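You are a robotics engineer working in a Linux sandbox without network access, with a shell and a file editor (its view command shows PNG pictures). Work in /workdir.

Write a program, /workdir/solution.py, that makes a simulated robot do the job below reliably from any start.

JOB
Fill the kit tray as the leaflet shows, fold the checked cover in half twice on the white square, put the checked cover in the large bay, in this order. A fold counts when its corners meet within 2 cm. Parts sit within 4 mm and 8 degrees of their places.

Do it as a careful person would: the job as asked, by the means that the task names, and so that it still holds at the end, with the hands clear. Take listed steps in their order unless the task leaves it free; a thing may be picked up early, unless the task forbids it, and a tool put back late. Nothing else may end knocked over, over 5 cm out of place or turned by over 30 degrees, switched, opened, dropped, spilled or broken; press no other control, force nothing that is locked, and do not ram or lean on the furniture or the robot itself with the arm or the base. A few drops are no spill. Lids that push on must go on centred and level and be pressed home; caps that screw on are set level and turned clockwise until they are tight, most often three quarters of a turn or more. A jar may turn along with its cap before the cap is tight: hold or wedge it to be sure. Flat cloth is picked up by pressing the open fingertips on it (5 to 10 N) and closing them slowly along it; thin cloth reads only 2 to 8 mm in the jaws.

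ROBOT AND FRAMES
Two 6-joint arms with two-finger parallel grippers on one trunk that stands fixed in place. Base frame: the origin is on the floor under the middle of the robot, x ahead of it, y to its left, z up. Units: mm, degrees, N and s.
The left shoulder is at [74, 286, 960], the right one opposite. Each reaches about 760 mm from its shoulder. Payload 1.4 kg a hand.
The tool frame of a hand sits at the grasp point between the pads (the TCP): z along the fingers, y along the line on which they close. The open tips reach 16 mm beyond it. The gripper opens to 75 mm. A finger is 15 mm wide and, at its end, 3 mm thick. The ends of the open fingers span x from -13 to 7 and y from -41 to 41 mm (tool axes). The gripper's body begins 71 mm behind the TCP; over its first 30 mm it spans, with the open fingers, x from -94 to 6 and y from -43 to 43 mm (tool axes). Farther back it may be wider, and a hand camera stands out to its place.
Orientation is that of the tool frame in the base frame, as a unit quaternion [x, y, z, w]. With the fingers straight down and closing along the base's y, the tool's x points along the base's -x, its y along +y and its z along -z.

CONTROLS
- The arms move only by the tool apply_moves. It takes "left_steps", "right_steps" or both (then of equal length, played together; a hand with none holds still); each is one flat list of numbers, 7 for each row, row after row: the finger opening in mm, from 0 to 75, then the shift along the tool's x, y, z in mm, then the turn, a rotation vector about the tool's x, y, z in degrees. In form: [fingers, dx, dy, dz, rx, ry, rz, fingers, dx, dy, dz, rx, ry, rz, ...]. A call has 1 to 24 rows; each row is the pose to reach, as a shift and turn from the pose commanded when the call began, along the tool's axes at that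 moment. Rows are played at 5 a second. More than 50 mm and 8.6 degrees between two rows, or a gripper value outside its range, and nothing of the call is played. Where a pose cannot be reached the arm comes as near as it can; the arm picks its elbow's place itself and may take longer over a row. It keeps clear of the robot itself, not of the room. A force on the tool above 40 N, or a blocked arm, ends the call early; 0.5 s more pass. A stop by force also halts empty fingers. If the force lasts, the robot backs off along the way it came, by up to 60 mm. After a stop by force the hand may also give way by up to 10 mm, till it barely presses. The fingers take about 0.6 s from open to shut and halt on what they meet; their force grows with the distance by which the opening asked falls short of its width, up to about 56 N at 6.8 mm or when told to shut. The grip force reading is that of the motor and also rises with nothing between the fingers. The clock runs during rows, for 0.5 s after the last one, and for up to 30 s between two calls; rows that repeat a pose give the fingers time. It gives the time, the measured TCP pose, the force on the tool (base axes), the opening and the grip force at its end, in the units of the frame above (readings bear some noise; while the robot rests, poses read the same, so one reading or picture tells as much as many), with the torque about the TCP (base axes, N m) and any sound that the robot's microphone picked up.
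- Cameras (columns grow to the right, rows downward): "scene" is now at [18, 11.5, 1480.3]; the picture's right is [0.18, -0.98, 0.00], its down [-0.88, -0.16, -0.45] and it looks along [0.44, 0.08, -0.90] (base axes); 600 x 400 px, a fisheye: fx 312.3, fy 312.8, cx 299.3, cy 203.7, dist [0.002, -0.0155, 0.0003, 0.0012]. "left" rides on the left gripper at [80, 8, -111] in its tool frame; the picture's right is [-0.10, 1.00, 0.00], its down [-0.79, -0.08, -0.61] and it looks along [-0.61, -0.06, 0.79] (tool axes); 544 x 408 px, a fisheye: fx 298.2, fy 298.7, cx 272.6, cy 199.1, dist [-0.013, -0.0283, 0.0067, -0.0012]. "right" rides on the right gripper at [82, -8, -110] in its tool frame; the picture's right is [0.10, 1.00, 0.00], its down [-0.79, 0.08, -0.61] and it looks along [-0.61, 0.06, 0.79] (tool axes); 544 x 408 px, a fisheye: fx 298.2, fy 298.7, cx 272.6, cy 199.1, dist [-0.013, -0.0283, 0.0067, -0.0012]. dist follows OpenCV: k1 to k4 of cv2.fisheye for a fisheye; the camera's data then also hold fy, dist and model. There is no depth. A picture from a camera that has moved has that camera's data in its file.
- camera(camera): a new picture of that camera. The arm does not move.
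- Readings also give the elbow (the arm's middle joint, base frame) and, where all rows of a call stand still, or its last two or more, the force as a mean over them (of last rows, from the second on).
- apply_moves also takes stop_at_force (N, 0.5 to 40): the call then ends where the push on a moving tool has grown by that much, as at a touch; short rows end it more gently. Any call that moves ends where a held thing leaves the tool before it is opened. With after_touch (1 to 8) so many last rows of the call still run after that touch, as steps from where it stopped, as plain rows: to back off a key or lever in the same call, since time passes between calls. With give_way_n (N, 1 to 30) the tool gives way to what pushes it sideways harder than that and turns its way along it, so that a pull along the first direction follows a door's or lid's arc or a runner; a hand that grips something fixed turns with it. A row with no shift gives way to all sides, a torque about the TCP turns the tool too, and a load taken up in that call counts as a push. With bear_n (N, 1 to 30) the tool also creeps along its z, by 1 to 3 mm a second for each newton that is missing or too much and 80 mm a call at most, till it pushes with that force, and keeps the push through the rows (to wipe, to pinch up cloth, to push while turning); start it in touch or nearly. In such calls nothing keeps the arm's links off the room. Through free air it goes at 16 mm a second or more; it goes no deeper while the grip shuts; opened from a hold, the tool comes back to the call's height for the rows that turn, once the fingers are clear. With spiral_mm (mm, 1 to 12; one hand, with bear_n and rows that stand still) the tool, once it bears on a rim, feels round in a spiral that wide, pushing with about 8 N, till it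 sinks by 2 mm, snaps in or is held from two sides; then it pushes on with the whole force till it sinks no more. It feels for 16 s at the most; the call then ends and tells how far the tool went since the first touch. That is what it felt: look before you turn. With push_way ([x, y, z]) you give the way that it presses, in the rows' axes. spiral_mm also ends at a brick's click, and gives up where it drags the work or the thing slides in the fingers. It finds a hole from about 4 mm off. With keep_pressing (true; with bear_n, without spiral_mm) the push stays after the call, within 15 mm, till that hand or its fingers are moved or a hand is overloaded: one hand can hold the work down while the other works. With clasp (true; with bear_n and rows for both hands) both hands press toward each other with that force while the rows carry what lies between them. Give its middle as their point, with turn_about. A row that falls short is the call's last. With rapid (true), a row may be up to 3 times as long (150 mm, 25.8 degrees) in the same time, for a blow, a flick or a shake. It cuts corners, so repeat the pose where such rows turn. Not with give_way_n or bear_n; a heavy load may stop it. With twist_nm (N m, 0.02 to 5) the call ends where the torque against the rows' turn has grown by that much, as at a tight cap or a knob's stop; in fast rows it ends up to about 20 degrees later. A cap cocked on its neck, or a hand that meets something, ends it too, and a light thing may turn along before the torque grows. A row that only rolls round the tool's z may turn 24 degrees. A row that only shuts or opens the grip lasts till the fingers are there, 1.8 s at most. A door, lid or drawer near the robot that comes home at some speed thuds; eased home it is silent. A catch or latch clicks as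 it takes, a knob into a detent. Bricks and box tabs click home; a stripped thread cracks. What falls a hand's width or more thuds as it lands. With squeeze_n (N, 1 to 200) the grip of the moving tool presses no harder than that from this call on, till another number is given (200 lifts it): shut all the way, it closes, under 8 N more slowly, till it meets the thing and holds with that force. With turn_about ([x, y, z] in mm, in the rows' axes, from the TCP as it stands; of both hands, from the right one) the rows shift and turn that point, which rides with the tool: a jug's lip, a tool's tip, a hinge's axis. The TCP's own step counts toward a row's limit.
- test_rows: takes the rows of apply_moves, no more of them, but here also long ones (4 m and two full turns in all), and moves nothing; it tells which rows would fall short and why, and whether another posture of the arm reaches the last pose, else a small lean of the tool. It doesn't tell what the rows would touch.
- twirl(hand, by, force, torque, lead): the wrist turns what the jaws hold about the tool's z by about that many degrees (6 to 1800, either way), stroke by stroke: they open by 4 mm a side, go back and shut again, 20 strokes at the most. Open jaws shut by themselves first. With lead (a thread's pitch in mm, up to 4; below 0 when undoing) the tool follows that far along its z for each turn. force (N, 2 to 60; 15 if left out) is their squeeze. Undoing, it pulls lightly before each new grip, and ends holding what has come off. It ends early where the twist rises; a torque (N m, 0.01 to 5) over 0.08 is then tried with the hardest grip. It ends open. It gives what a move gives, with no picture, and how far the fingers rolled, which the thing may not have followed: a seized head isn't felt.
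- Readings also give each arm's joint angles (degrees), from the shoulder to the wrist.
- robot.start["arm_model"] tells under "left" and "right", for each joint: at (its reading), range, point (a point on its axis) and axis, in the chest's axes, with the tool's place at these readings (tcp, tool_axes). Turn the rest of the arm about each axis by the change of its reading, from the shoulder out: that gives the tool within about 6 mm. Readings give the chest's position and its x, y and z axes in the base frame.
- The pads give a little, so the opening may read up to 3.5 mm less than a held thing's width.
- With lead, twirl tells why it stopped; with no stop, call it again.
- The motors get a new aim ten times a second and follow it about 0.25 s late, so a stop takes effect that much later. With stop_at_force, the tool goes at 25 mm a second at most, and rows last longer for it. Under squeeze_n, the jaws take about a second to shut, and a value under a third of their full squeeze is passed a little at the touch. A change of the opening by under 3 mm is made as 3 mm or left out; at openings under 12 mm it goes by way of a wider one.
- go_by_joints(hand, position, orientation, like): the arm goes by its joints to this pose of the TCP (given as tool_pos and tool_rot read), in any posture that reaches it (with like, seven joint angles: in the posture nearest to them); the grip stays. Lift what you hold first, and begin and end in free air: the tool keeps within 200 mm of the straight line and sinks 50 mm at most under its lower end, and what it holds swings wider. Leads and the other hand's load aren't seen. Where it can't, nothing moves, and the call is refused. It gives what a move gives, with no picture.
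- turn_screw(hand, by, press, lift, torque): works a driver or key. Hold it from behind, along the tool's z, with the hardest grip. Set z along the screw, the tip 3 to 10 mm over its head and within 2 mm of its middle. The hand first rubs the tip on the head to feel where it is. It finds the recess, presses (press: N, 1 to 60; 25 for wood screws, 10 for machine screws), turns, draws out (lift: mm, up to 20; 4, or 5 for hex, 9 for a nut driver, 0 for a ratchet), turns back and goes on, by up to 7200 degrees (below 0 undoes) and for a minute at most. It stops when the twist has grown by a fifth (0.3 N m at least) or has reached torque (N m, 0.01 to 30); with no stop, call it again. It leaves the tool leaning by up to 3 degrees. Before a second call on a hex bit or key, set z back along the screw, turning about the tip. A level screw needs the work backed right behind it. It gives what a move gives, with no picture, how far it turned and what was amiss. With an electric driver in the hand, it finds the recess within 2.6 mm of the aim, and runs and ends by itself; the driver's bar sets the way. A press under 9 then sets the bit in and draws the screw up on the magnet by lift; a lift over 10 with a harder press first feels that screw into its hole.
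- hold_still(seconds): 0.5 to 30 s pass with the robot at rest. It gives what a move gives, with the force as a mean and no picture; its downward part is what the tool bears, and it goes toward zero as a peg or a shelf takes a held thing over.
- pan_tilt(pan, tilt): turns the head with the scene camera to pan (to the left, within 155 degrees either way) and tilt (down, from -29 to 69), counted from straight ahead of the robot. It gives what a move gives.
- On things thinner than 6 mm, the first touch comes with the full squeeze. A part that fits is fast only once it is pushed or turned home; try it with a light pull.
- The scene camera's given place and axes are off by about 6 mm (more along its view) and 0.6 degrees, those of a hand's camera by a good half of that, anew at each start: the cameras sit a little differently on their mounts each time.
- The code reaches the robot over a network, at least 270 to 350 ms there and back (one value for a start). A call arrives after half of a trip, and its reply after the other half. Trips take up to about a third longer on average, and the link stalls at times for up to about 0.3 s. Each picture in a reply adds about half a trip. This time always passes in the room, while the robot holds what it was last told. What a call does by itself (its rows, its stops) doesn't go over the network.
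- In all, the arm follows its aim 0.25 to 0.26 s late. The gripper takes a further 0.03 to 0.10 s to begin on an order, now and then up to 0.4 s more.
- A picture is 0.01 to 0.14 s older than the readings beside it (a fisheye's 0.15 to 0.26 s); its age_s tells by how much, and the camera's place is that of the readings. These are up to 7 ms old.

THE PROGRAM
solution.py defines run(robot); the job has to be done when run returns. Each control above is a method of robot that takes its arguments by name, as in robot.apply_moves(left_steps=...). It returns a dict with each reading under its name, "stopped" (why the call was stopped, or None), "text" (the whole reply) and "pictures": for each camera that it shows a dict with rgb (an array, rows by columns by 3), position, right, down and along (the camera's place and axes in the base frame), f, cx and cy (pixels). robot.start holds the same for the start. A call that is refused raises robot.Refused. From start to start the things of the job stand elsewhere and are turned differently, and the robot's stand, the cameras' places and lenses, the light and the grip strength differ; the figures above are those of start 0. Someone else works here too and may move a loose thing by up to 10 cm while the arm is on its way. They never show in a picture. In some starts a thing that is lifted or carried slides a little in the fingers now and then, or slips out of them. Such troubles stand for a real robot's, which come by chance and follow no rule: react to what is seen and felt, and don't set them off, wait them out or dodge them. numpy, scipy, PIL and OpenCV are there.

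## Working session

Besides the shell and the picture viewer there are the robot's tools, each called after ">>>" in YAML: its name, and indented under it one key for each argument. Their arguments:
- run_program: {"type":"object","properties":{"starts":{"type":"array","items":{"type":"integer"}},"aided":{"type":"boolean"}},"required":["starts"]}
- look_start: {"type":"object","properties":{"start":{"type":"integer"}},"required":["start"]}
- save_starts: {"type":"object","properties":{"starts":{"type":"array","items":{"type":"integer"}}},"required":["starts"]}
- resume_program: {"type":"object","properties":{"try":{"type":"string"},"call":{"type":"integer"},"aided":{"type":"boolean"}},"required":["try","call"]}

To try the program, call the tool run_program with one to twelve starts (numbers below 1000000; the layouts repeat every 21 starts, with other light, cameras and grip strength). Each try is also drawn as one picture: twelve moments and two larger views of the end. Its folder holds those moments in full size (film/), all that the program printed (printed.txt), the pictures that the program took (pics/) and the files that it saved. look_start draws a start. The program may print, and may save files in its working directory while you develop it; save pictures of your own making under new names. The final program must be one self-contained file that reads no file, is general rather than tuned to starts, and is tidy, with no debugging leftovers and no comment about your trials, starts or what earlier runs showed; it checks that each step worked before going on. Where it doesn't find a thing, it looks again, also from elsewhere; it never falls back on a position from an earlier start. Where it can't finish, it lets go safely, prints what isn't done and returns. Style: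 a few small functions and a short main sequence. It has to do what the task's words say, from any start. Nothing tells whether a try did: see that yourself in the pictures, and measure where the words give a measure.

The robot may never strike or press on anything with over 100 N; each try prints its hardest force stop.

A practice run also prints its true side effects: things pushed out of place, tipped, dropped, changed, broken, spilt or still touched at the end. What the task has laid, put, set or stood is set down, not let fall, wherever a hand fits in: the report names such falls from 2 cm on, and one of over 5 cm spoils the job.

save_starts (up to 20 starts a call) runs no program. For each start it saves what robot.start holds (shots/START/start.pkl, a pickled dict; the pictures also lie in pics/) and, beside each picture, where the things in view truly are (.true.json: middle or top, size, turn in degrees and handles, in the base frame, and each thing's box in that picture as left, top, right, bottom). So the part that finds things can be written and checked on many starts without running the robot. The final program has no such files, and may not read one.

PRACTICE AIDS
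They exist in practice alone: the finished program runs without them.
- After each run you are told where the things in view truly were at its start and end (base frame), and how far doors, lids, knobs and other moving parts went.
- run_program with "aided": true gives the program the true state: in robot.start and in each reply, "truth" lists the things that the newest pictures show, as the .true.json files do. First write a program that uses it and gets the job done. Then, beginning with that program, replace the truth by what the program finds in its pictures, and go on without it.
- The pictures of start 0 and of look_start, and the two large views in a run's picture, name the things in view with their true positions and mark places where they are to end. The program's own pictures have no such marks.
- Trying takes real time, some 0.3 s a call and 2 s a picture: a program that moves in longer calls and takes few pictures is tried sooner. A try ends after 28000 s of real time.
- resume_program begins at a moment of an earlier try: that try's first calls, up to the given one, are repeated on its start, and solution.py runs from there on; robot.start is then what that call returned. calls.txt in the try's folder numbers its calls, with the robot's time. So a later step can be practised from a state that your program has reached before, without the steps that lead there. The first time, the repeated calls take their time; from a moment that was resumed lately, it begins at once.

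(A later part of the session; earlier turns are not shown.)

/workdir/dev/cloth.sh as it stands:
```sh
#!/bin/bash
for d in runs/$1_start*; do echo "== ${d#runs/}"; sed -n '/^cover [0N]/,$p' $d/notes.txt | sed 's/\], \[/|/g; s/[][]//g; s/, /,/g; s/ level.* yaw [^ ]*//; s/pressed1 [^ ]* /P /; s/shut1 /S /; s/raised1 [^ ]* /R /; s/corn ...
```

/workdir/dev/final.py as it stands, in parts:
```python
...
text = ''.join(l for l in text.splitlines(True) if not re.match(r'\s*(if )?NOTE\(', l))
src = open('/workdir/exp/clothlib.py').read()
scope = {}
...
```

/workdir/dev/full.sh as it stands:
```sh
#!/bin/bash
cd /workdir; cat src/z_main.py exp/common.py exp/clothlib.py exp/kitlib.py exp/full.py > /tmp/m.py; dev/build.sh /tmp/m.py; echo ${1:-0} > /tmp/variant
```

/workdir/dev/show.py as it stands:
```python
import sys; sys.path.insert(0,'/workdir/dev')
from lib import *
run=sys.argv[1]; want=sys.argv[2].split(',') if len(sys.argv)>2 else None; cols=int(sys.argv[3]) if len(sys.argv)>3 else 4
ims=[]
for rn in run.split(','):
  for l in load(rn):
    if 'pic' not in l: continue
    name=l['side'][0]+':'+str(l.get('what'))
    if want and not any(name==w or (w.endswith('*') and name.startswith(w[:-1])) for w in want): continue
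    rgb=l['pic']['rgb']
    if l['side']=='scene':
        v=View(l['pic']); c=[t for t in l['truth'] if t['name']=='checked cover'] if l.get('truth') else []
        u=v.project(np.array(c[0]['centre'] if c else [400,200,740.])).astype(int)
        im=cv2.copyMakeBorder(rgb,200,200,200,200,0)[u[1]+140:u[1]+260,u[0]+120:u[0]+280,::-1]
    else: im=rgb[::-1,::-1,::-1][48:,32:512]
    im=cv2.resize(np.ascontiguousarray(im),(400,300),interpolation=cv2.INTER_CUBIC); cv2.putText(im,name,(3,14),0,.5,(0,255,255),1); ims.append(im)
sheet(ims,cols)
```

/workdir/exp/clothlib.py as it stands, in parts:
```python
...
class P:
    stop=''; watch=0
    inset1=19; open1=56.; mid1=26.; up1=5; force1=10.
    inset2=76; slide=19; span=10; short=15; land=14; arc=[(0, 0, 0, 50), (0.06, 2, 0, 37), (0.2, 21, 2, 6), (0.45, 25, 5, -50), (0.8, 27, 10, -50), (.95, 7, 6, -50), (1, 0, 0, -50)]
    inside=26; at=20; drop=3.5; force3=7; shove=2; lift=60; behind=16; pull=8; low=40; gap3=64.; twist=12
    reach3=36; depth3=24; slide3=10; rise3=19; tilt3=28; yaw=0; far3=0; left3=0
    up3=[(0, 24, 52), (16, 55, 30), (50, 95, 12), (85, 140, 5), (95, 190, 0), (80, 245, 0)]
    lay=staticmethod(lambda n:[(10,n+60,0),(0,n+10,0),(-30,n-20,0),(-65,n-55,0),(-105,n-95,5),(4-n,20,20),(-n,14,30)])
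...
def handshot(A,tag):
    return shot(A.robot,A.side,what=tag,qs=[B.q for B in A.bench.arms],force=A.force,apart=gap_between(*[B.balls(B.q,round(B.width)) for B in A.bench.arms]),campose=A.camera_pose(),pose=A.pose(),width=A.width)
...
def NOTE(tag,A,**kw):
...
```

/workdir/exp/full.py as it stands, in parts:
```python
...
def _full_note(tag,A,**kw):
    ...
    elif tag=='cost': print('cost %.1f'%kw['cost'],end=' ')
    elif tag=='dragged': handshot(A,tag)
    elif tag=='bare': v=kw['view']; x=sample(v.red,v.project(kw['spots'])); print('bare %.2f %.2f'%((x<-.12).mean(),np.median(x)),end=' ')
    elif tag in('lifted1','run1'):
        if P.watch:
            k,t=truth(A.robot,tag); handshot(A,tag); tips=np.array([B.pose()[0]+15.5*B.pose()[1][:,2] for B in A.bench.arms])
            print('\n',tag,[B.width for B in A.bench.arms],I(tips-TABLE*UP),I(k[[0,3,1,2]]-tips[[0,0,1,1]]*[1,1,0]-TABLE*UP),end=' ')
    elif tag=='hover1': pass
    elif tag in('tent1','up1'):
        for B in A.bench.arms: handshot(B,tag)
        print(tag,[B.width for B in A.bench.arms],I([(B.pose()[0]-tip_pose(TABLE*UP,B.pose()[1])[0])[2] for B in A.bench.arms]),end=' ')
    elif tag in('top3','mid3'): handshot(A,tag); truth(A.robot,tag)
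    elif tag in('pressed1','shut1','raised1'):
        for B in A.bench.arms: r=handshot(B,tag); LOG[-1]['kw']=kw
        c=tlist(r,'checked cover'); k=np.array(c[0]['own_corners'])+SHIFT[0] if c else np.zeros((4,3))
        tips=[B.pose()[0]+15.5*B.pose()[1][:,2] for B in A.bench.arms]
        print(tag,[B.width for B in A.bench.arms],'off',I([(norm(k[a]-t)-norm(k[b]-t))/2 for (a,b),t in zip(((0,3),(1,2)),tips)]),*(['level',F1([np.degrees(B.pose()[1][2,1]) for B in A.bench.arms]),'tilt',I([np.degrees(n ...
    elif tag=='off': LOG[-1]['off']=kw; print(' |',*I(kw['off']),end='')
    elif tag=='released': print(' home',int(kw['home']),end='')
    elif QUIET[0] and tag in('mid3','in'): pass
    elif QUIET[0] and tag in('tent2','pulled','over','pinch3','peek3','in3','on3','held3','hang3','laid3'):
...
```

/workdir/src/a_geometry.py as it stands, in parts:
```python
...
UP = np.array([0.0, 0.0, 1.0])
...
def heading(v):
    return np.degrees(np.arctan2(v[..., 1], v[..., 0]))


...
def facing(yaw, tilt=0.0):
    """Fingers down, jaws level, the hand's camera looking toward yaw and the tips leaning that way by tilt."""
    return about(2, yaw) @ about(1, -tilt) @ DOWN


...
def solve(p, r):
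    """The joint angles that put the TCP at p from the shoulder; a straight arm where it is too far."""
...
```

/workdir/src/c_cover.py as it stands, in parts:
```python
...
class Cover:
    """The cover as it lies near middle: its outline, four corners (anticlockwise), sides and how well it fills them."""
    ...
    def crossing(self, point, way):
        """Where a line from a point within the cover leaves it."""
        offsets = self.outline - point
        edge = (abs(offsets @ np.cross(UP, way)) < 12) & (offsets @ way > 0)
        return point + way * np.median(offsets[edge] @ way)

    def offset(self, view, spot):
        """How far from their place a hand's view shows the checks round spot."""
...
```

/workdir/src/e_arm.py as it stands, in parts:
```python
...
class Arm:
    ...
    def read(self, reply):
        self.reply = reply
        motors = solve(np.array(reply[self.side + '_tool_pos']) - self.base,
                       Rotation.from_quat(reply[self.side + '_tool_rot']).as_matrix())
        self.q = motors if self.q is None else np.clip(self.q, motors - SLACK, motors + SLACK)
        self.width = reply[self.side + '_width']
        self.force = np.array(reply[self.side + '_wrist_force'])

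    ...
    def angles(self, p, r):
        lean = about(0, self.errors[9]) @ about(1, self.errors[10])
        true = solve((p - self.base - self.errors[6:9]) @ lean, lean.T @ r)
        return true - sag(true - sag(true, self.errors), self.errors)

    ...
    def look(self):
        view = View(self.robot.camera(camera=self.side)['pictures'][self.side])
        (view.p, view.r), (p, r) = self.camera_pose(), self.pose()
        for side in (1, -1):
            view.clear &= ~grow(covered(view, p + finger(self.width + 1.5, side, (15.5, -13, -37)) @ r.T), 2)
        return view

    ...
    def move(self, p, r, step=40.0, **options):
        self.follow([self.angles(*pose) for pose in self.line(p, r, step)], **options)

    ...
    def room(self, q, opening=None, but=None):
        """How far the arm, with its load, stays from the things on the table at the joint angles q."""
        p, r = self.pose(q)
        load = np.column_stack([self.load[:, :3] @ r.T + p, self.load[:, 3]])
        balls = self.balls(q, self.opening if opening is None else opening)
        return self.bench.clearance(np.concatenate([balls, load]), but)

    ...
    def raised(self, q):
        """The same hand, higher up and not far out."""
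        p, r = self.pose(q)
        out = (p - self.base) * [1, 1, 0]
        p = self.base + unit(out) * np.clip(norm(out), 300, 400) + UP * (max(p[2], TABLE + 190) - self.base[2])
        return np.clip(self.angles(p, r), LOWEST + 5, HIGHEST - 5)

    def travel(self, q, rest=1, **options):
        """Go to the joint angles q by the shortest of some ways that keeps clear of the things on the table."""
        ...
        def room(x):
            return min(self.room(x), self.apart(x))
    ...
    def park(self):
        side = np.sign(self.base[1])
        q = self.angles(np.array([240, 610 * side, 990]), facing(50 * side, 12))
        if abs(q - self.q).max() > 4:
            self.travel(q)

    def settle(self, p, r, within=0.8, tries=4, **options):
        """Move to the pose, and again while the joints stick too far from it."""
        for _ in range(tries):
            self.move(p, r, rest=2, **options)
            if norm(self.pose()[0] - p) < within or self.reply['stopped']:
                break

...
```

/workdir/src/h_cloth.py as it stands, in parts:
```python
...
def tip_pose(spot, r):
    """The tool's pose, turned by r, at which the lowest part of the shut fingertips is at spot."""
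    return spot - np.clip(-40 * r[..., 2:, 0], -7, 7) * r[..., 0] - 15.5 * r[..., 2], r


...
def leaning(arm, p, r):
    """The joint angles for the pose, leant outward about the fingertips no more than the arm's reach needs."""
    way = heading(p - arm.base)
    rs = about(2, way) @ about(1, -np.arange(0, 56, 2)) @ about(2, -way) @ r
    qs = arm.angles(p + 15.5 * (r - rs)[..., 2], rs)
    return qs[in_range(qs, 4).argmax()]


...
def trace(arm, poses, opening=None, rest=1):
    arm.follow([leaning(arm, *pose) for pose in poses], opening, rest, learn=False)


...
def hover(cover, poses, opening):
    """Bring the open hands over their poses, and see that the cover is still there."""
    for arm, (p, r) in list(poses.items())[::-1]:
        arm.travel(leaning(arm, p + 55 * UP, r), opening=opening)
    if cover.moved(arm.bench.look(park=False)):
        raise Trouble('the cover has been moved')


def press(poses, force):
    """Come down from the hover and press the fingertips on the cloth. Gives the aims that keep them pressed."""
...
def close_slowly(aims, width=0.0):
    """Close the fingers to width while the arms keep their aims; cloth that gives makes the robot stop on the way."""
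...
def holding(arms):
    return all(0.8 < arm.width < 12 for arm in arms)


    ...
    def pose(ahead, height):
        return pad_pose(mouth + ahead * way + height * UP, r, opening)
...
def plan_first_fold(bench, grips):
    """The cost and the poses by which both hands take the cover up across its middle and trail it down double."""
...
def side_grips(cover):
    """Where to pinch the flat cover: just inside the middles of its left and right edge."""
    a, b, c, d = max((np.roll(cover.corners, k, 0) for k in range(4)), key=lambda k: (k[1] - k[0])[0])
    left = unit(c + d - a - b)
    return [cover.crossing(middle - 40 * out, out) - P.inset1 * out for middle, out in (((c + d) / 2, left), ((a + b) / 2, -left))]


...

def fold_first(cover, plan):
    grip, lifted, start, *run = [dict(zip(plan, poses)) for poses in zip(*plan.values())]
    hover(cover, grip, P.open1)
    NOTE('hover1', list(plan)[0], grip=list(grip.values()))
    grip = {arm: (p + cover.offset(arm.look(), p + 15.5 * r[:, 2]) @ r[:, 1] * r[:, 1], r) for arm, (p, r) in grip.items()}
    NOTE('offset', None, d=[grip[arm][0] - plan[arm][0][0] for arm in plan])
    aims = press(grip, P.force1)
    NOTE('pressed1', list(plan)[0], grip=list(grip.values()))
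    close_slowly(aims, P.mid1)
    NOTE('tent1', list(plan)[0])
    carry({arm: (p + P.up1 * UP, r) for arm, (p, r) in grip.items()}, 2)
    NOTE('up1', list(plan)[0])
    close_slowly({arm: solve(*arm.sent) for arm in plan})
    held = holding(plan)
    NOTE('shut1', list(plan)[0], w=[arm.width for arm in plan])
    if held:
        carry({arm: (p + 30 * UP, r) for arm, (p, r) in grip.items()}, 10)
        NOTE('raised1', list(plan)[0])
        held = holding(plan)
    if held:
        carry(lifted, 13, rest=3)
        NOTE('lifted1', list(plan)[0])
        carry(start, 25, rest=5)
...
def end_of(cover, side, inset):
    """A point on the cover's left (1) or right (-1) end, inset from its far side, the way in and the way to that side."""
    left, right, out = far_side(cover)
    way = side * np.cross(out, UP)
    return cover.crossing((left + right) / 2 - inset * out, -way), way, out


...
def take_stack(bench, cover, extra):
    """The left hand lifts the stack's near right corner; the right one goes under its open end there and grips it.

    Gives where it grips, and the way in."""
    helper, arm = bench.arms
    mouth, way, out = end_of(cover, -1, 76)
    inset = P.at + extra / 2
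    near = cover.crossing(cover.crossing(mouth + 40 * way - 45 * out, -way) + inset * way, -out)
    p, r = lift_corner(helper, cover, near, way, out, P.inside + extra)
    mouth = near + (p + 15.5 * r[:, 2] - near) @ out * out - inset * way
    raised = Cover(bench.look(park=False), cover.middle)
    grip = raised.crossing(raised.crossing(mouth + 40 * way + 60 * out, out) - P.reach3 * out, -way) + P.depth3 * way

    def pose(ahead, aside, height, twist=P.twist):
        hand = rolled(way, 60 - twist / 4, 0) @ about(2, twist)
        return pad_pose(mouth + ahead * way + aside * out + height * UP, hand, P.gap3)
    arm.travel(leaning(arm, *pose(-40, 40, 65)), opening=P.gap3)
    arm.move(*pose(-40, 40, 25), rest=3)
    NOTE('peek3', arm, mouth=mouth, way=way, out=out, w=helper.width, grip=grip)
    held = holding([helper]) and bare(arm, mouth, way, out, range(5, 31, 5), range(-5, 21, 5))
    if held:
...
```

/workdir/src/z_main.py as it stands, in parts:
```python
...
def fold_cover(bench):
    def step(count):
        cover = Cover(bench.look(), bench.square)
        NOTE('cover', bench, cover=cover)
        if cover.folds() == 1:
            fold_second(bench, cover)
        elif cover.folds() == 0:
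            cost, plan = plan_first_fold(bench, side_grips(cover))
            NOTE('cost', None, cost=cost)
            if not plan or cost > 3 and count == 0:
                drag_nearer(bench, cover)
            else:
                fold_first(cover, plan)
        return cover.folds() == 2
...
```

View /workdir/m.png

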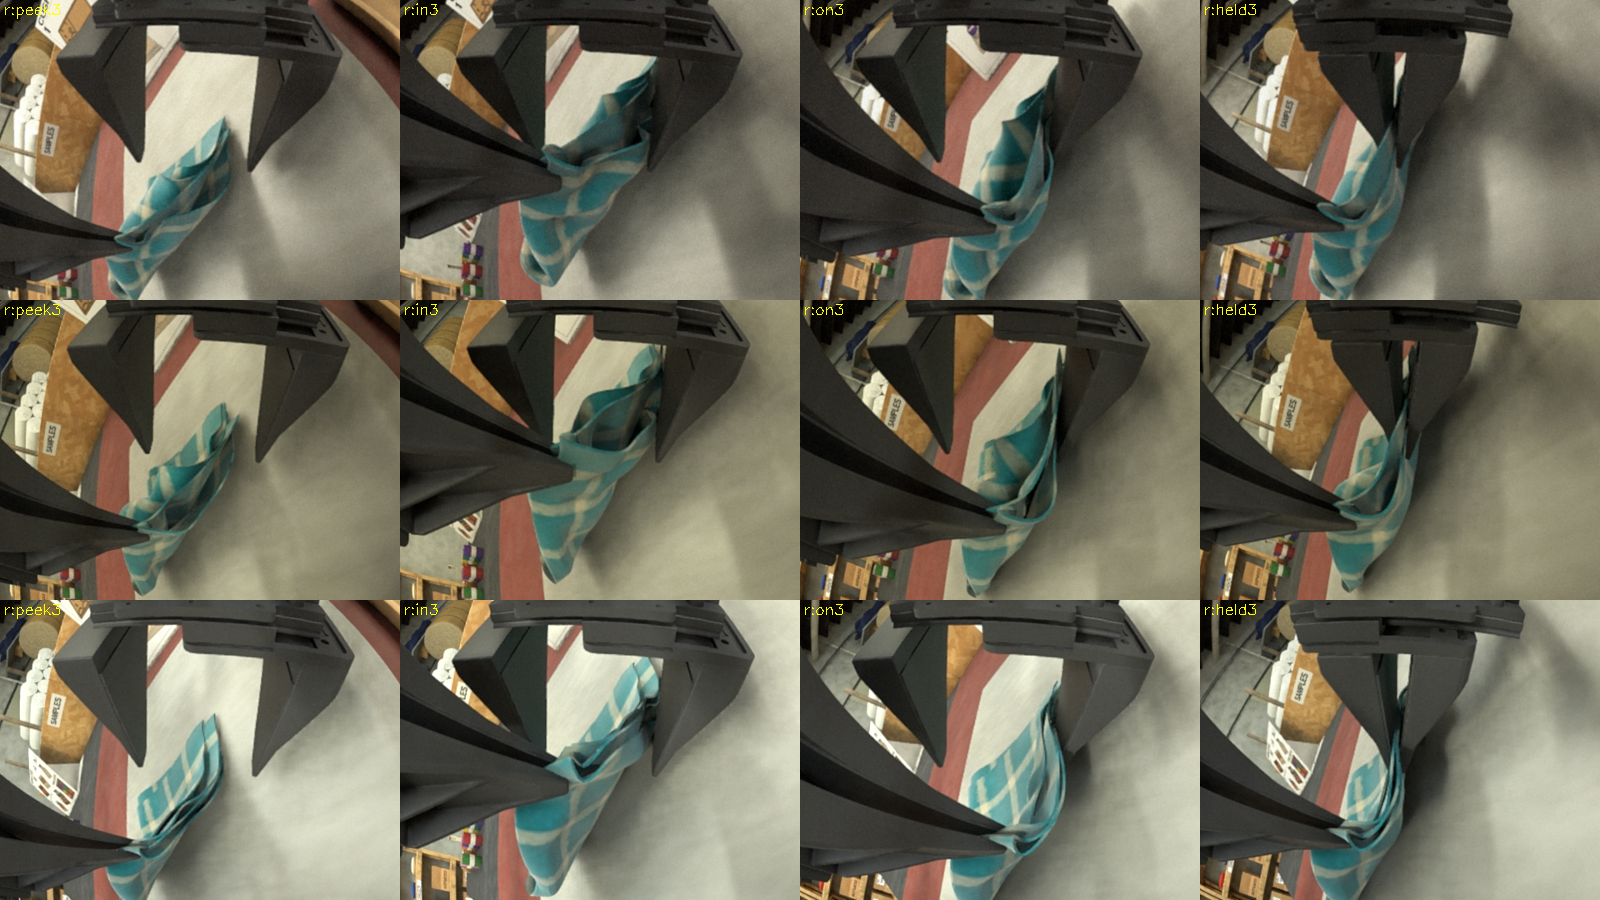

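```bash
cd /workdir; python3 - <<'EOF'
p='/workdir/src/h_cloth.py'; s=open(p).read()
old=s[s.index("def fold_first(cover, plan):"):s.index("    held = holding(plan)\n    NOTE('shut1'")]
new='''def centred(arm, cover, p, r):
    """The pose, shifted along the jaws to where the hovering hand's camera shows that spot of the cover."""
    return p + cover.offset(arm.look(), p + 15.5 * r[:, 2]) @ r[:, 1] * r[:, 1], r


def raise_ridge(arm, p, r):
    """Press the open fingertips on the flat cover, push up a low ridge between them and ease off."""
    aims = press({arm: (p, r)}, P.force1)
    NOTE('pressed1', arm)
    close_slowly(aims, P.mid1)
    NOTE('tent1', arm)
    arm.move(p + P.up1 * UP, r, 2, rest=2, learn=False)


def fold_first(cover, grips, plan):
    """The left hand, which can stand upright at both grips, raises the ridges; both hands take them up."""
    grip, lifted, start, *run = [dict(zip(plan, poses)) for poses in zip(*plan.values())]
    left, right = plan
    hover(cover, grip, P.open1)
    grip = {arm: centred(arm, cover, *pose) for arm, pose in grip.items()}
    NOTE('offset', None, d=[grip[arm][0] - plan[arm][0][0] for arm in plan])
    right.park()
    poses = [tip_pose(grips[1], facing(heading(grips[1] - grips[0]), tilt)) for tilt in range(0, 21, 4)]
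    p, r = next((pose for pose in poses if left.room(left.angles(pose[0] + 4 * UP, pose[1])) > 1), poses[-1])
    hover(cover, {left: (p, r)}, P.open1)
    raise_ridge(left, *centred(left, cover, p, r))
    trace(left, [(left.pose()[0] + height * UP, r) for height in (4, 12, 30, 55)])
    for arm, (p, r) in grip.items():
        arm.travel(leaning(arm, p + 55 * UP, r), opening=P.open1)
    raise_ridge(left, *grip[left])
    p, r = grip[right]
    right.move(p + 14 * UP, r, 15)
    right.settle(p + P.up1 * UP, r, 1.5, 3)
    NOTE('up1', list(plan)[0])
    close_slowly({arm: solve(*arm.sent) for arm in plan})
'''
s=s.replace(old,new)
s=s.replace('''    raised = Cover(bench.look(park=False), cover.middle)
    grip = raised.crossing(raised.crossing(mouth + 40 * way + 60 * out, out) - P.reach3 * out, -way) + P.depth3 * way
''','')
s=s.replace('''    inset = P.at + extra / 2
''','''    grip = end_of(cover, -1, P.reach3)[0] + P.depth3 * way
    inset = P.at + extra / 2
''')
open(p,'w').write(s)
p='/workdir/src/z_main.py'; s=open(p).read()
s=s.replace('''            cost, plan = plan_first_fold(bench, side_grips(cover))''','''            grips = side_grips(cover)
            cost, plan = plan_first_fold(bench, grips)''').replace("fold_first(cover, plan)","fold_first(cover, grips, plan)")
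open(p,'w').write(s)
p='/workdir/exp/clothlib.py'; s=open(p).read()
s=s.replace("open1=56.; mid1=26.; up1=5;","open1=45.; mid1=18.; up1=4;").replace("span=10;","span=8;")
open(p,'w').write(s)
p='/workdir/exp/full.py'; s=open(p).read()
s=s.replace("    elif tag in('tent1','up1'):\n","    elif tag in('pressed1','tent1'): handshot(A,tag)\n    elif tag in('up1',):\n").replace("elif tag in('pressed1','shut1','raised1'):","elif tag in('shut1','raised1'):")
open(p,'w').write(s)
EOF
dev/full.sh
```

```text
2073 solution.py
```

>>> run_program:
  starts: [24,26,27,28,31,33,34,35,36,37]
  aided: true

```text
start 24: the program ran to its end; ended at 370 s after 171 calls; force stops 0; side effects: none; picture: runs/157_start24/film.png
truly, at the start (base frame, mm): thread spool middle [481.0, -314.0, 768.0], turned 117.0 degrees; thread spool middle [351.0, -341.0, 768.0], turned -93.0 degrees; braid reel middle [497.0, -222.0, 760.0], turned -147.0 degrees; needle tube middle [494.0, 17.0, 769.0], turned -82.0 degrees; button tin middle [566.0, -44.0, 760.0], turned 125.0 degrees; pincushion middle [588.0, -196.0, 763.0], turned -35.0 degrees; checked cover middle [403.0, 288.0, 741.0], its own corners [[196.0, 367.0, 741.0], [320.0, 92.0, 742.0], [599.0, 211.0, 741.0], [475.0, 487.0, 741.0]], 100% lying open; white square top [385.0, 240.0, 740.0], turned -90.0 degrees; large bay top [325.0, -190.0, 745.0], turned -90.0 degrees; kit tray middle [325.0, -125.0, 758.0], turned -90.0 degrees
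truly, at the end (base frame, mm): thread spool middle [481.0, -314.0, 768.0], turned 117.0 degrees; thread spool middle [351.0, -341.0, 768.0], turned -93.0 degrees; braid reel middle [497.0, -222.0, 760.0], turned -147.0 degrees; needle tube middle [494.0, 17.0, 769.0], turned -82.0 degrees; button tin middle [566.0, -44.0, 760.0], turned 125.0 degrees; pincushion middle [588.0, -196.0, 763.0], turned -35.0 degrees; checked cover middle [361.0, 278.0, 745.0], its own corners [[493.0, 354.0, 741.0], [402.0, 176.0, 741.0], [411.0, 183.0, 742.0], [375.0, 253.0, 744.0]], 36% lying open; white square top [385.0, 240.0, 740.0], turned -90.0 degrees; large bay top [325.0, -190.0, 745.0], turned -90.0 degrees
STOPPED the cover does not lie folded twice

start 26: the program ran to its end; ended at 458 s after 225 calls; force stops 0; side effects: none; picture: runs/157_start26/film.png
truly, at the start (base frame, mm): thread spool middle [564.0, -360.0, 768.0], turned 134.0 degrees; thread spool middle [559.0, -236.0, 768.0], turned -39.0 degrees; braid reel middle [644.0, -432.0, 760.0], turned 81.0 degrees; needle tube middle [513.0, -106.0, 769.0], turned -49.0 degrees; button tin middle [588.0, -77.0, 760.0], turned 104.0 degrees; pincushion middle [765.0, -247.0, 763.0], turned 34.0 degrees; checked cover middle [454.0, 188.0, 741.0], its own corners [[263.0, 300.0, 741.0], [340.0, 8.0, 742.0], [635.0, 80.0, 741.0], [557.0, 372.0, 741.0]], 100% lying open; white square top [435.0, 140.0, 740.0], turned -90.0 degrees; large bay top [375.0, -290.0, 745.0], turned -90.0 degrees; kit tray middle [375.0, -225.0, 758.0], turned -90.0 degrees
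truly, at the end (base frame, mm): thread spool middle [564.0, -360.0, 768.0], turned 134.0 degrees; thread spool middle [559.0, -236.0, 768.0], turned -39.0 degrees; braid reel middle [644.0, -432.0, 760.0], turned 81.0 degrees; needle tube middle [513.0, -106.0, 769.0], turned -49.0 degrees; button tin middle [588.0, -77.0, 760.0], turned 104.0 degrees; pincushion middle [765.0, -247.0, 763.0], turned 34.0 degrees; checked cover middle [357.0, -299.0, 750.0], its own corners [[441.0, -350.0, 750.0], [436.0, -362.0, 746.0], [437.0, -357.0, 747.0], [434.0, -365.0, 748.0]], 26% lying open; white square top [435.0, 140.0, 740.0], turned -90.0 degrees; large bay top [375.0, -290.0, 745.0], turned -90.0 degrees; fabric roll middle [380.0, 905.0, 775.0], turned -90.0 degrees; fabric roll middle [455.0, 905.0, 775.0], turned -90.0 degrees; fabric roll middle [380.0, 980.0, 775.0], turned -90.0 degrees
Looking again: the end of the cover is not in the hand.
=> [[-1, -5], [4, 7], [-3, -8]] max 17 top 38 open 0.26 in bay [[46, 72, 15], [-99, 47, 23], [-84, -93, 7], [59, -75, 3]]

start 27: the program ran to its end; ended at 411 s after 193 calls; force stops 0; side effects: none; picture: runs/157_start27/film.png
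truly, at the start (base frame, mm): thread spool middle [559.0, -211.0, 768.0], turned 42.0 degrees; thread spool middle [596.0, -299.0, 768.0], turned 110.0 degrees; braid reel middle [437.0, -420.0, 760.0], turned 155.0 degrees; needle tube middle [599.0, -129.0, 769.0], turned -178.0 degrees; button tin middle [521.0, -84.0, 760.0], turned 73.0 degrees; pincushion middle [697.0, -375.0, 763.0], turned 1.0 degrees; checked cover middle [417.0, 197.0, 741.0], its own corners [[264.0, 358.0, 741.0], [257.0, 56.0, 742.0], [560.0, 42.0, 741.0], [568.0, 345.0, 741.0]], 100% lying open; white square top [435.0, 190.0, 740.0], turned -90.0 degrees; large bay top [375.0, -240.0, 745.0], turned -90.0 degrees; kit tray middle [375.0, -175.0, 758.0], turned -90.0 degrees
truly, at the end (base frame, mm): thread spool middle [559.0, -211.0, 768.0], turned 42.0 degrees; thread spool middle [596.0, -299.0, 768.0], turned 110.0 degrees; braid reel middle [437.0, -420.0, 760.0], turned 155.0 degrees; needle tube middle [599.0, -129.0, 769.0], turned -178.0 degrees; button tin middle [521.0, -84.0, 760.0], turned 73.0 degrees; pincushion middle [697.0, -375.0, 763.0], turned 1.0 degrees; checked cover middle [361.0, -258.0, 752.0], its own corners [[452.0, -308.0, 746.0], [436.0, -319.0, 746.0], [435.0, -320.0, 747.0], [450.0, -314.0, 746.0]], 27% lying open; white square top [435.0, 190.0, 740.0], turned -90.0 degrees; large bay top [375.0, -240.0, 745.0], turned -90.0 degrees; fabric roll middle [380.0, 955.0, 775.0], turned -90.0 degrees
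=> [[1, 1], [17, 12], [15, 6]] max 21 top 37 open 0.27 in bay [[38, 68, 1], [-99, 24, 28], [-86, -95, 26], [75, -74, 1]]

start 28: the program ran to its end; ended at 439 s after 193 calls; force stops 0; side effects: none; picture: runs/157_start28/film.png
truly, at the start (base frame, mm): thread spool middle [545.0, -240.0, 768.0], turned 30.0 degrees; thread spool middle [466.0, -67.0, 768.0], turned -92.0 degrees; braid reel middle [522.0, -318.0, 760.0], turned -162.0 degrees; needle tube middle [520.0, -160.0, 769.0], turned -40.0 degrees; button tin middle [519.0, 18.0, 760.0], turned -72.0 degrees; pincushion middle [534.0, -73.0, 763.0], turned 84.0 degrees; checked cover middle [419.0, 254.0, 741.0], its own corners [[271.0, 419.0, 741.0], [255.0, 118.0, 742.0], [557.0, 95.0, 741.0], [574.0, 397.0, 741.0]], 100% lying open; white square top [385.0, 240.0, 740.0], turned -90.0 degrees; large bay top [325.0, -190.0, 745.0], turned -90.0 degrees; kit tray middle [325.0, -125.0, 758.0], turned -90.0 degrees
truly, at the end (base frame, mm): thread spool middle [545.0, -240.0, 768.0], turned 30.0 degrees; thread spool middle [466.0, -67.0, 768.0], turned -92.0 degrees; braid reel middle [522.0, -318.0, 760.0], turned -162.0 degrees; needle tube middle [520.0, -160.0, 769.0], turned -40.0 degrees; button tin middle [519.0, 18.0, 760.0], turned -72.0 degrees; pincushion middle [534.0, -73.0, 763.0], turned 84.0 degrees; checked cover middle [310.0, -205.0, 753.0], its own corners [[401.0, -237.0, 749.0], [392.0, -270.0, 746.0], [393.0, -271.0, 747.0], [398.0, -245.0, 748.0]], 27% lying open; white square top [385.0, 240.0, 740.0], turned -90.0 degrees; large bay top [325.0, -190.0, 745.0], turned -90.0 degrees
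=> [[-1, 1], [8, 34], [5, 26]] max 35 top 50 open 0.27 in bay [[37, 74, 14], [-98, 27, 35], [-66, -82, 9], [68, -81, 2]]

start 31: the program ran to its end; ended at 611 s after 267 calls; force stops 0; side effects: none; picture: runs/157_start31/film.png
truly, at the start (base frame, mm): thread spool middle [523.0, -179.0, 768.0], turned 141.0 degrees; thread spool middle [434.0, -399.0, 768.0], turned -3.0 degrees; braid reel middle [660.0, -300.0, 760.0], turned -13.0 degrees; needle tube middle [541.0, -315.0, 769.0], turned -135.0 degrees; button tin middle [729.0, -153.0, 760.0], turned 75.0 degrees; pincushion middle [511.0, -82.0, 763.0], turned 45.0 degrees; checked cover middle [354.0, 256.0, 741.0], its own corners [[176.0, 388.0, 741.0], [221.0, 90.0, 742.0], [522.0, 128.0, 741.0], [477.0, 428.0, 741.0]], 100% lying open; white square top [385.0, 240.0, 740.0], turned -90.0 degrees; large bay top [325.0, -190.0, 745.0], turned -90.0 degrees; kit tray middle [325.0, -125.0, 758.0], turned -90.0 degrees; leaflet middle [705.0, 157.0, 873.0], turned -94.0 degrees
truly, at the end (base frame, mm): thread spool middle [523.0, -179.0, 768.0], turned 141.0 degrees; thread spool middle [434.0, -399.0, 768.0], turned -3.0 degrees; braid reel middle [660.0, -300.0, 760.0], turned -13.0 degrees; needle tube middle [541.0, -315.0, 769.0], turned -135.0 degrees; button tin middle [729.0, -153.0, 760.0], turned 75.0 degrees; pincushion middle [511.0, -82.0, 763.0], turned 45.0 degrees; checked cover middle [352.0, 228.0, 752.0], its own corners [[450.0, 200.0, 741.0], [422.0, 171.0, 741.0], [408.0, 155.0, 741.0], [438.0, 175.0, 741.0]], 23% lying open; white square top [385.0, 240.0, 740.0], turned -90.0 degrees; large bay top [325.0, -190.0, 745.0], turned -90.0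 degrees
Looking again: not all layers of the cover came up.
Looking again: not all layers of the cover came up.
Looking again: not all layers of the cover came up.
STOPPED not all layers of the cover came up

start 33: the program ran to its end; ended at 489 s after 224 calls; force stops 0; side effects: none; picture: runs/157_start33/film.png
truly, at the start (base frame, mm): thread spool middle [482.0, -73.0, 768.0], turned -90.0 degrees; thread spool middle [503.0, -225.0, 768.0], turned 7.0 degrees; braid reel middle [632.0, -142.0, 760.0], turned -75.0 degrees; needle tube middle [544.0, -22.0, 769.0], turned -77.0 degrees; button tin middle [561.0, 100.0, 760.0], turned -158.0 degrees; pincushion middle [397.0, -339.0, 763.0], turned 174.0 degrees; checked cover middle [375.0, 312.0, 741.0], its own corners [[264.0, 503.0, 741.0], [188.0, 211.0, 742.0], [480.0, 128.0, 741.0], [556.0, 421.0, 741.0]], 100% lying open; white square top [385.0, 290.0, 740.0], turned -90.0 degrees; large bay top [325.0, -140.0, 745.0], turned -90.0 degrees; kit tray middle [325.0, -75.0, 758.0], turned -90.0 degrees
truly, at the end (base frame, mm): thread spool middle [482.0, -73.0, 768.0], turned -90.0 degrees; thread spool middle [503.0, -225.0, 768.0], turned 7.0 degrees; braid reel middle [632.0, -142.0, 760.0], turned -75.0 degrees; needle tube middle [544.0, -22.0, 769.0], turned -77.0 degrees; button tin middle [561.0, 100.0, 760.0], turned -158.0 degrees; pincushion middle [397.0, -339.0, 763.0], turned 174.0 degrees; checked cover middle [312.0, -159.0, 756.0], its own corners [[410.0, -186.0, 746.0], [389.0, -215.0, 746.0], [396.0, -224.0, 749.0], [406.0, -194.0, 746.0]], 25% lying open; white square top [385.0, 290.0, 740.0], turned -90.0 degrees; large bay top [325.0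, -140.0, 745.0], turned -90.0 degrees
Looking again: not all layers of the cover came up.
=> [[-7, 9], [14, 38], [10, 30]] max 41 top 46 open 0.25 in bay [[33, 69, 14], [-97, 16, 38], [-47, -99, 36], [71, -84, 4]]

start 34: the program ran to its end; ended at 481 s after 217 calls; force stops 0; side effects: none; picture: runs/157_start34/film.png
truly, at the start (base frame, mm): thread spool middle [576.0, -208.0, 768.0], turned 178.0 degrees; thread spool middle [577.0, -469.0, 768.0], turned 55.0 degrees; braid reel middle [551.0, -365.0, 760.0], turned -5.0 degrees; needle tube middle [566.0, -61.0, 769.0], turned 155.0 degrees; button tin middle [493.0, -71.0, 760.0], turned -162.0 degrees; pincushion middle [519.0, -291.0, 763.0], turned -70.0 degrees; checked cover middle [400.0, 197.0, 741.0], its own corners [[204.0, 300.0, 741.0], [294.0, 12.0, 742.0], [586.0, 97.0, 741.0], [495.0, 386.0, 741.0]], 100% lying open; white square top [385.0, 140.0, 740.0], turned -90.0 degrees; large bay top [325.0, -290.0, 745.0], turned -90.0 degrees; kit tray middle [325.0, -225.0, 758.0], turned -90.0 degrees; leaflet middle [726.0, -28.0, 873.0], turned -90.0 degrees
truly, at the end (base frame, mm): thread spool middle [576.0, -208.0, 768.0], turned 178.0 degrees; thread spool middle [577.0, -469.0, 768.0], turned 55.0 degrees; braid reel middle [551.0, -365.0, 760.0], turned -5.0 degrees; needle tube middle [566.0, -61.0, 769.0], turned 155.0 degrees; button tin middle [511.0, -86.0, 760.0], turned -131.0 degrees; pincushion middle [519.0, -291.0, 763.0], turned -70.0 degrees; checked cover middle [313.0, -317.0, 755.0], its own corners [[408.0, -351.0, 749.0], [397.0, -361.0, 746.0], [399.0, -363.0, 747.0], [407.0, -361.0, 748.0]], 25% lying open; white square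 top [385.0, 140.0, 740.0], turned -90.0 degrees; large bay top [325.0, -290.0, 745.0], turned -90.0 degrees; fabric roll middle [405.0, 905.0, 775.0], turned -90.0 degrees; fabric roll middle [480.0, 905.0, 775.0], turned -90.0 degrees
Looking again: not all layers of the cover came up.
=> [[-2, 2], [9, 12], [8, 2]] max 15 top 55 open 0.25 in bay [[23, 64, 12], [-99, 0, 34], [-48, -109, 41], [82, -71, 3]]

start 35: the program ran to its end; ended at 477 s after 222 calls; force stops 0; side effects: none; picture: runs/157_start35/film.png
truly, at the start (base frame, mm): thread spool middle [512.0, -164.0, 768.0], turned 8.0 degrees; thread spool middle [484.0, -247.0, 768.0], turned -179.0 degrees; braid reel middle [485.0, -346.0, 760.0], turned 19.0 degrees; needle tube middle [562.0, 44.0, 769.0], turned 70.0 degrees; button tin middle [489.0, -38.0, 760.0], turned 89.0 degrees; pincushion middle [632.0, -165.0, 763.0], turned -41.0 degrees; checked cover middle [362.0, 239.0, 741.0], its own corners [[199.0, 389.0, 741.0], [212.0, 87.0, 742.0], [516.0, 95.0, 741.0], [502.0, 397.0, 741.0]], 100% lying open; white square top [385.0, 240.0, 740.0], turned -90.0 degrees; large bay top [325.0, -190.0, 745.0], turned -90.0 degrees; kit tray middle [325.0, -125.0, 758.0], turned -90.0 degrees; leaflet middle [737.0, 99.0, 873.0], turned -93.0 degrees
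truly, at the end (base frame, mm): thread spool middle [512.0, -164.0, 768.0], turned 8.0 degrees; thread spool middle [484.0, -247.0, 768.0], turned -179.0 degrees; braid reel middle [485.0, -346.0, 760.0], turned 19.0 degrees; needle tube middle [562.0, 44.0, 769.0], turned 70.0 degrees; button tin middle [489.0, -38.0, 760.0], turned 89.0 degrees; pincushion middle [632.0, -165.0, 763.0], turned -41.0 degrees; checked cover middle [317.0, -205.0, 750.0], its own corners [[410.0, -252.0, 749.0], [392.0, -264.0, 746.0], [393.0, -269.0, 747.0], [403.0, -260.0, 748.0]], 28% lying open; white square top [385.0, 240.0, 740.0], turned -90.0 degrees; large bay top [325.0, -190.0, 745.0], turned -90.0 degrees
Looking again: not all layers of the cover came up.
=> [[-1, 5], [17, 17], [10, 9]] max 24 top 33 open 0.28 in bay [[52, 70, 1], [-91, 33, 8], [-78, -93, 5], [85, -62, 4]]

start 36: the program ran to its end; ended at 429 s after 194 calls; force stops 0; side effects: none; picture: runs/157_start36/film.png
truly, at the start (base frame, mm): thread spool middle [575.0, 6.0, 768.0], turned -128.0 degrees; thread spool middle [543.0, -182.0, 768.0], turned -87.0 degrees; braid reel middle [477.0, -296.0, 760.0], turned 78.0 degrees; needle tube middle [478.0, -146.0, 769.0], turned -86.0 degrees; button tin middle [474.0, 31.0, 760.0], turned 103.0 degrees; pincushion middle [560.0, -336.0, 763.0], turned -59.0 degrees; checked cover middle [420.0, 261.0, 741.0], its own corners [[296.0, 445.0, 741.0], [239.0, 148.0, 742.0], [535.0, 85.0, 741.0], [593.0, 382.0, 741.0]], 100% lying open; white square top [385.0, 240.0, 740.0], turned -90.0 degrees; large bay top [325.0, -190.0, 745.0], turned -90.0 degrees; kit tray middle [325.0, -125.0, 758.0], turned -90.0 degrees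; leaflet middle [729.0, 125.0, 873.0], turned -90.0 degrees
truly, at the end (base frame, mm): thread spool middle [575.0, 6.0, 768.0], turned -128.0 degrees; thread spool middle [543.0, -182.0, 768.0], turned -87.0 degrees; braid reel middle [477.0, -296.0, 760.0], turned 78.0 degrees; needle tube middle [478.0, -146.0, 769.0], turned -86.0 degrees; button tin middle [474.0, 31.0, 760.0], turned 103.0 degrees; pincushion middle [560.0, -336.0, 763.0], turned -59.0 degrees; checked cover middle [306.0, -205.0, 752.0], its own corners [[394.0, -254.0, 747.0], [382.0, -262.0, 746.0], [382.0, -263.0, 747.0], [391.0, -258.0, 747.0]], 26% lying open; white square top [385.0, 240.0, 740.0], turned -90.0 degrees; large bay top [325.0, -190.0, 745.0], turned -90.0 degrees
=> [[0, 1], [12, 9], [9, 5]] max 15 top 47 open 0.26 in bay [[39, 73, 1], [-98, 28, 24], [-77, -93, 15], [69, -64, 2]]

start 37: the program ran to its end; ended at 441 s after 194 calls; force stops 0; side effects: none; picture: runs/157_start37/film.png
truly, at the start (base frame, mm): thread spool middle [468.0, -37.0, 768.0], turned -177.0 degrees; thread spool middle [509.0, -231.0, 768.0], turned 2.0 degrees; braid reel middle [520.0, -125.0, 760.0], turned 38.0 degrees; needle tube middle [456.0, -121.0, 769.0], turned -6.0 degrees; button tin middle [607.0, -194.0, 760.0], turned -27.0 degrees; pincushion middle [562.0, -27.0, 763.0], turned -43.0 degrees; checked cover middle [371.0, 209.0, 741.0], its own corners [[185.0, 329.0, 741.0], [249.0, 34.0, 742.0], [547.0, 93.0, 741.0], [482.0, 389.0, 741.0]], 100% lying open; white square top [385.0, 190.0, 740.0], turned -90.0 degrees; large bay top [325.0, -240.0, 745.0], turned -90.0 degrees; kit tray middle [325.0, -175.0, 758.0], turned -90.0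 degrees; leaflet middle [726.0, 82.0, 873.0], turned -88.0 degrees
truly, at the end (base frame, mm): thread spool middle [468.0, -37.0, 768.0], turned -177.0 degrees; thread spool middle [509.0, -231.0, 768.0], turned 2.0 degrees; braid reel middle [520.0, -125.0, 760.0], turned 38.0 degrees; needle tube middle [456.0, -121.0, 769.0], turned -6.0 degrees; button tin middle [607.0, -194.0, 760.0], turned -27.0 degrees; pincushion middle [562.0, -27.0, 763.0], turned -43.0 degrees; checked cover middle [305.0, -262.0, 752.0], its own corners [[394.0, -310.0, 750.0], [385.0, -314.0, 746.0], [383.0, -319.0, 746.0], [392.0, -313.0, 748.0]], 26% lying open; white square top [385.0, 190.0, 740.0], turned -90.0 degrees; large bay top [325.0, -240.0, 745.0], turned -90.0 degrees; fabric roll middle [405.0, 955.0, 775.0], turned -90.0 degrees
=> [[2, 5], [11, 9], [9, 6]] max 15 top 52 open 0.26 in bay [[36, 68, 1], [-100, 17, 25], [-83, -96, 30], [67, -73, 3]]
```

```bash
cd /workdir; dev/cloth.sh 157 | cut -c1-700 | uniq
```

```text
== 157_start24
cover 0 305,313 0.91 17,46 cost inf 
cover 0 305,314 0.91 -18,15 cost 1.2 offset -2,0|2,0 up1 16.5,45.4 4,4 S 2.0,2.2 off -2,-2 R off -3,-2 
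cover 1 149,307 0.89 -28,17 2,4|-4,3  strip@129shut2 2.0 bare 0.08 0.08 span 53 over k-tip 133,158,-13|16,56,-8|52,-13,-12 
cover None 169,251 0.65 -20,48 
cover None 169,252 0.65 -20,49 
STOPPED the cover does not lie folded twice
== 157_start26
cover 0 307,317 0.90 17,47 cost 1.8 offset -2,0|2,1 up1 17.6,45.1 5,5 S 2.2,2.0 off -1,-1 R off -1,-1 
cover 1 152,304 0.90 -69,22 4,4|-5,3  strip@115shut2 1.7 bare 0.58 -0.19 Looking again: the end of the cover is not in the hand.
cover 1 153,303 0.90 -71,24 3,4|-4,3  strip@143shut2 2.8 bare 0.00 -0.01 span 54 over k-tip 68,-1,-8|56,-17,2|57,-6,-14 
cover 2 158,158 0.88 -60,15 -8,-3|12,7|2,-11 max 22 top 24 
pinch off 1.8 w 3.4 -8,-5|13,9|4,-9 max 25 w 3.1 along 93,19 peek3 -7,-5|7,2|0,-11 max 16 bare 0.00 -0.02 bare 0.00 -0.01 k2-tip 21,-8,5 held3 -5,-1|5,3|-2,-9 max 15 shut3 3.9 hang3 -3,-3|2,5|-8,-5 max 16 laid3 -2,-3|5,4|-4,-7 max 15 
=> -1,-5|4,7|-3,-8 max 17 top 38
== 157_start27
cover 0 306,314 0.92 -20,7 cost 0.9 offset 1,0|2,0 up1 16.6,45.0 3,6 S 2.8,2.0 off 6,1 R off 5,1 
cover 1 150,304 0.91 -71,23 4,3|-2,3  strip@113shut2 3.0 bare 0.00 -0.03 span 52 over k-tip 58,8,28|66,-16,-2|50,-19,-11 
cover 2 152,165 0.89 -72,30 -2,2|18,2|17,2 max 22 top 24 
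pinch off -2.4 w 2.0 -3,2|21,6|19,5 max 26 w 2.0 along 101,30 peek3 -3,3|22,8|20,5 max 26 bare 0.00 -0.00 bare 0.00 -0.00 k2-tip 13,-18,12 held3 -1,2|21,6|19,3 max 22 shut3 4.0 hang3 2,1|16,13|14,7 max 23 laid3 2,1|20,11|17,8 max 23 
=> 1,1|17,12|15,6 max 21 top 37
== 157_start28
cover 0 306,311 0.92 31,12 cost 2.0 offset -2,0|1,0 up1 17.2,45.0 3,4 S 2.4,2.2 off 5,0 R off 3,-1 
cover 1 148,309 0.90 -18,-9 5,3|-4,3  strip@114shut2 1.8 bare 0.00 0.07 span 59 over k-tip 60,-10,-8|60,-13,-9|52,-28,-13 
cover 2 159,160 0.89 -20,20 -5,1|14,22|11,16 max 28 top 25 
pinch off 7.8 w 3.9 -5,0|13,24|10,18 max 30 w 3.9 along 85,27 peek3 -5,1|15,25|11,18 max 31 bare 0.00 0.05 bare 0.00 0.03 k2-tip 19,-19,14 held3 -1,2|15,23|11,17 max 30 shut3 3.8 hang3 2,0|22,20|17,14 max 31 laid3 0,0|12,22|9,14 max 27 
=> -1,1|8,34|5,26 max 35 top 50
== 157_start31
cover 0 304,307 0.93 -30,14 cost 1.7 offset -1,0|2,0 up1 17.0,45.1 3,3 S 2.2,2.4 off -1,-3 R off -2,-3 
cover 1 148,306 0.89 -26,25 4,3|-3,3  strip@116shut2 1.9 bare 0.08 -0.00 span 53 over k-tip 75,4,-12|60,-17,-4|54,-11,-11 
cover 2 158,163 0.86 -24,26 -8,-6|21,16|8,-6 max 36 top 35 
pinch off -1.1 w 1.9 0,-5|22,20|11,-4 max 33 w 1.9 along 97,19 peek3 18,2|24,21|12,-3 max 32 bare 0.00 0.00 bare 0.63 -0.27 k2-tip 10,1,1 held3 21,-6|25,22|14,3 max 36 Looking again: not all layers of the cover came up.
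pinch off 2.3 w 8.4 20,7|24,24|14,2 max 34 ## 196 step>take_stack>move>follow>play  'reach,approached as far as the arm can: row 2 (row 2: the arm is stretched; short by 10.0 mm and 2.0 degrees)'
w 7.2 along 66,11 peek3 24,7|26,12|12,-1 max 29 bare 0.42 -0.08 Looking again: not all layers of the cover came up.
pinch off 0.5 w 2.6 25,12|34,27|21,6 max 43 w 2.6 along 81,11 peek3 25,11|38,23|22,4 max 45 bare 0.00 -0.00 bare 0.57 -0.17 k2-tip 12,-32,22 held3 19,3|40,24|26,7 max 50 Looking again: not all layers of the cover came up.
pinch off -0.1 w 3.4 21,16|38,34|25,11 max 51 w 3.4 along 70,6 peek3 22,11|45,28|26,6 max 55 bare 0.00 -0.00 bare 0.47 -0.11 k2-tip 11,-25,16 held3 11,1|39,39|29,22 max 61 
STOPPED not all layers of the cover came up
== 157_start33
cover 0 307,311 0.92 -10,20 cost 2.4 offset -2,0|2,-1 up1 17.8,45.0 4,4 S 2.1,1.9 off -1,-3 R off -2,-4 
cover 1 148,306 0.90 -2,22 6,4|-3,3  strip@113shut2 2.7 bare 0.00 -0.00 span 54 over k-tip 72,-3,-12|66,-6,-12|57,-22,-11 
cover 2 159,162 0.89 3,24 -4,2|16,20|10,17 max 27 top 27 
pinch off 2.3 w 3.5 -4,1|13,15|11,17 max 22 w 3.5 along 91,29 peek3 -2,1|16,16|12,16 max 23 bare 0.03 0.02 bare 0.63 -0.24 k2-tip 15,-21,13 held3 -4,-11|18,14|13,14 max 40 Looking again: not all layers of the cover came up.
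pinch off 2.3 w 5.3 -4,0|17,29|13,27 max 36 w 5.3 along 66,13 peek3 -4,0|28,30|21,26 max 44 bare 0.06 0.01 bare 0.00 0.01 k2-tip 20,-19,16 held3 -10,9|17,23|13,21 max 33 shut3 3.8 hang3 4,4|21,25|21,19 max 33 laid3 -4,3|21,21|16,16 max 34 
=> -7,9|14,38|10,30 max 41 top 46
== 157_start34
cover 0 304,311 0.91 13,55 cost 0.8 offset -2,-1|0,0 up1 18.6,45.0 5,3 S 2.2,1.9 off -2,-4 R off -3,-5 
cover 1 147,304 0.89 -20,22 5,3|-5,3  strip@116shut2 2.9 bare 0.00 0.04 span 54 over k-tip 62,9,21|63,-21,-3|58,-17,-14 
cover 2 151,158 0.88 -23,34 -5,3|8,-1|7,-5 max 15 top 37 
pinch off -3.2 w 0.0 -6,2|8,0|7,-4 max 15 w 0.0 along 89,29 peek3 -5,2|8,0|7,-4 max 14 Looking again: not all layers of the cover came up.
pinch off -0.5 w 3.7 -4,2|10,2|9,-2 max 14 w 2.9 along 80,28 peek3 -4,2|13,6|10,0 max 17 bare 0.00 -0.02 bare 0.00 0.01 k2-tip 34,-12,9 held3 -3,2|12,11|10,5 max 17 shut3 4.2 hang3 0,-2|10,13|6,7 max 18 laid3 -2,1|10,14|7,6 max 18 
=> -2,2|9,12|8,2 max 15 top 55
== 157_start35
cover 0 306,310 0.92 -25,-2 cost 1.1 offset -2,0|2,0 up1 16.8,44.8 4,4 S 2.0,2.0 off -2,-4 R off -3,-5 
cover 1 152,302 0.89 -12,21 6,3|-6,2  strip@113shut2 2.4 bare 0.00 0.11 span 52 over k-tip 69,-5,-12|61,-16,-12|56,-17,-14 
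cover 2 154,157 0.90 -15,29 -7,-1|15,13|8,2 max 26 top 27 
pinch off 5.4 w 3.6 -7,0|24,20|12,5 max 37 w 3.6 along 87,25 peek3 -10,1|28,17|12,3 max 41 bare 0.11 0.04 bare 0.30 -0.00 k2-tip 9,-26,15 held3 -5,-7|30,18|13,3 max 47 Looking again: not all layers of the cover came up.
pinch off 1.8 w 3.6 -8,-1|26,22|13,8 max 41 w 3.6 along 87,18 peek3 -7,0|22,18|13,8 max 34 bare 0.00 0.05 bare 0.00 0.13 k2-tip 24,-17,11 held3 -3,6|19,17|12,7 max 26 shut3 4.0 hang3 3,3|13,21|9,9 max 26 laid3 0,4|16,20|12,8 max 26 
=> -1,5|17,17|10,9 max 24 top 33
== 157_start36
cover 0 307,311 0.92 33,19 cost 1.6 offset -1,0|1,0 up1 17.0,45.1 4,6 S 2.7,2.4 off 3,-2 R off 0,-3 
cover 1 148,307 0.89 -26,-8 5,2|-4,2  strip@115shut2 3.2 bare 0.00 -0.00 span 54 over k-tip 63,-3,18|60,-20,-1|52,-20,-11 
cover 2 153,158 0.91 -28,33 -4,2|14,2|12,0 max 18 top 26 
pinch off 3.4 w 4.1 -4,3|16,5|14,2 max 20 w 3.8 along 89,28 peek3 -3,3|17,6|14,2 max 20 bare 0.00 0.04 bare 0.00 0.06 k2-tip 10,-13,8 held3 -1,2|17,5|14,2 max 18 shut3 3.5 hang3 1,1|12,9|9,6 max 18 laid3 0,1|14,10|11,7 max 17 
=> 0,1|12,9|9,5 max 15 top 47
== 157_start37
cover 0 306,315 0.91 -15,17 cost 0.7 offset -2,0|1,0 up1 16.7,44.9 3,2 S 2.1,2.2 off 1,-1 R off 1,-2 
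cover 1 149,308 0.90 -26,23 5,2|-5,2  strip@113shut2 2.9 bare 0.00 0.04 span 57 over k-tip 60,-1,25|63,-18,1|53,-21,-11 
cover 2 150,159 0.92 -24,34 -6,1|14,4|12,2 max 21 top 27 
pinch off -2.7 w 4.3 -5,1|15,7|13,4 max 21 w 4.2 along 95,27 peek3 -6,1|16,6|13,3 max 23 bare 0.00 0.03 bare 0.00 0.04 k2-tip 11,-21,12 held3 1,8|15,5|13,3 max 16 shut3 4.1 hang3 6,5|11,10|10,7 max 16 laid3 3,6|12,10|12,7 max 16 
=> 2,5|11,9|9,6 max 15 top 52
```

```bash
cd /workdir; python3 dev/show.py 157_start27,157_start36,157_start37,157_start34 'r:hang3,r:mid3,r:laid3,s:end' 4; cp m.png m1.png; python3 dev/show.py 157_start24,157_start28,157_start31,157_start36 'l:shut2,l:pulled,l:over' 6
```

```text
(no output)
```

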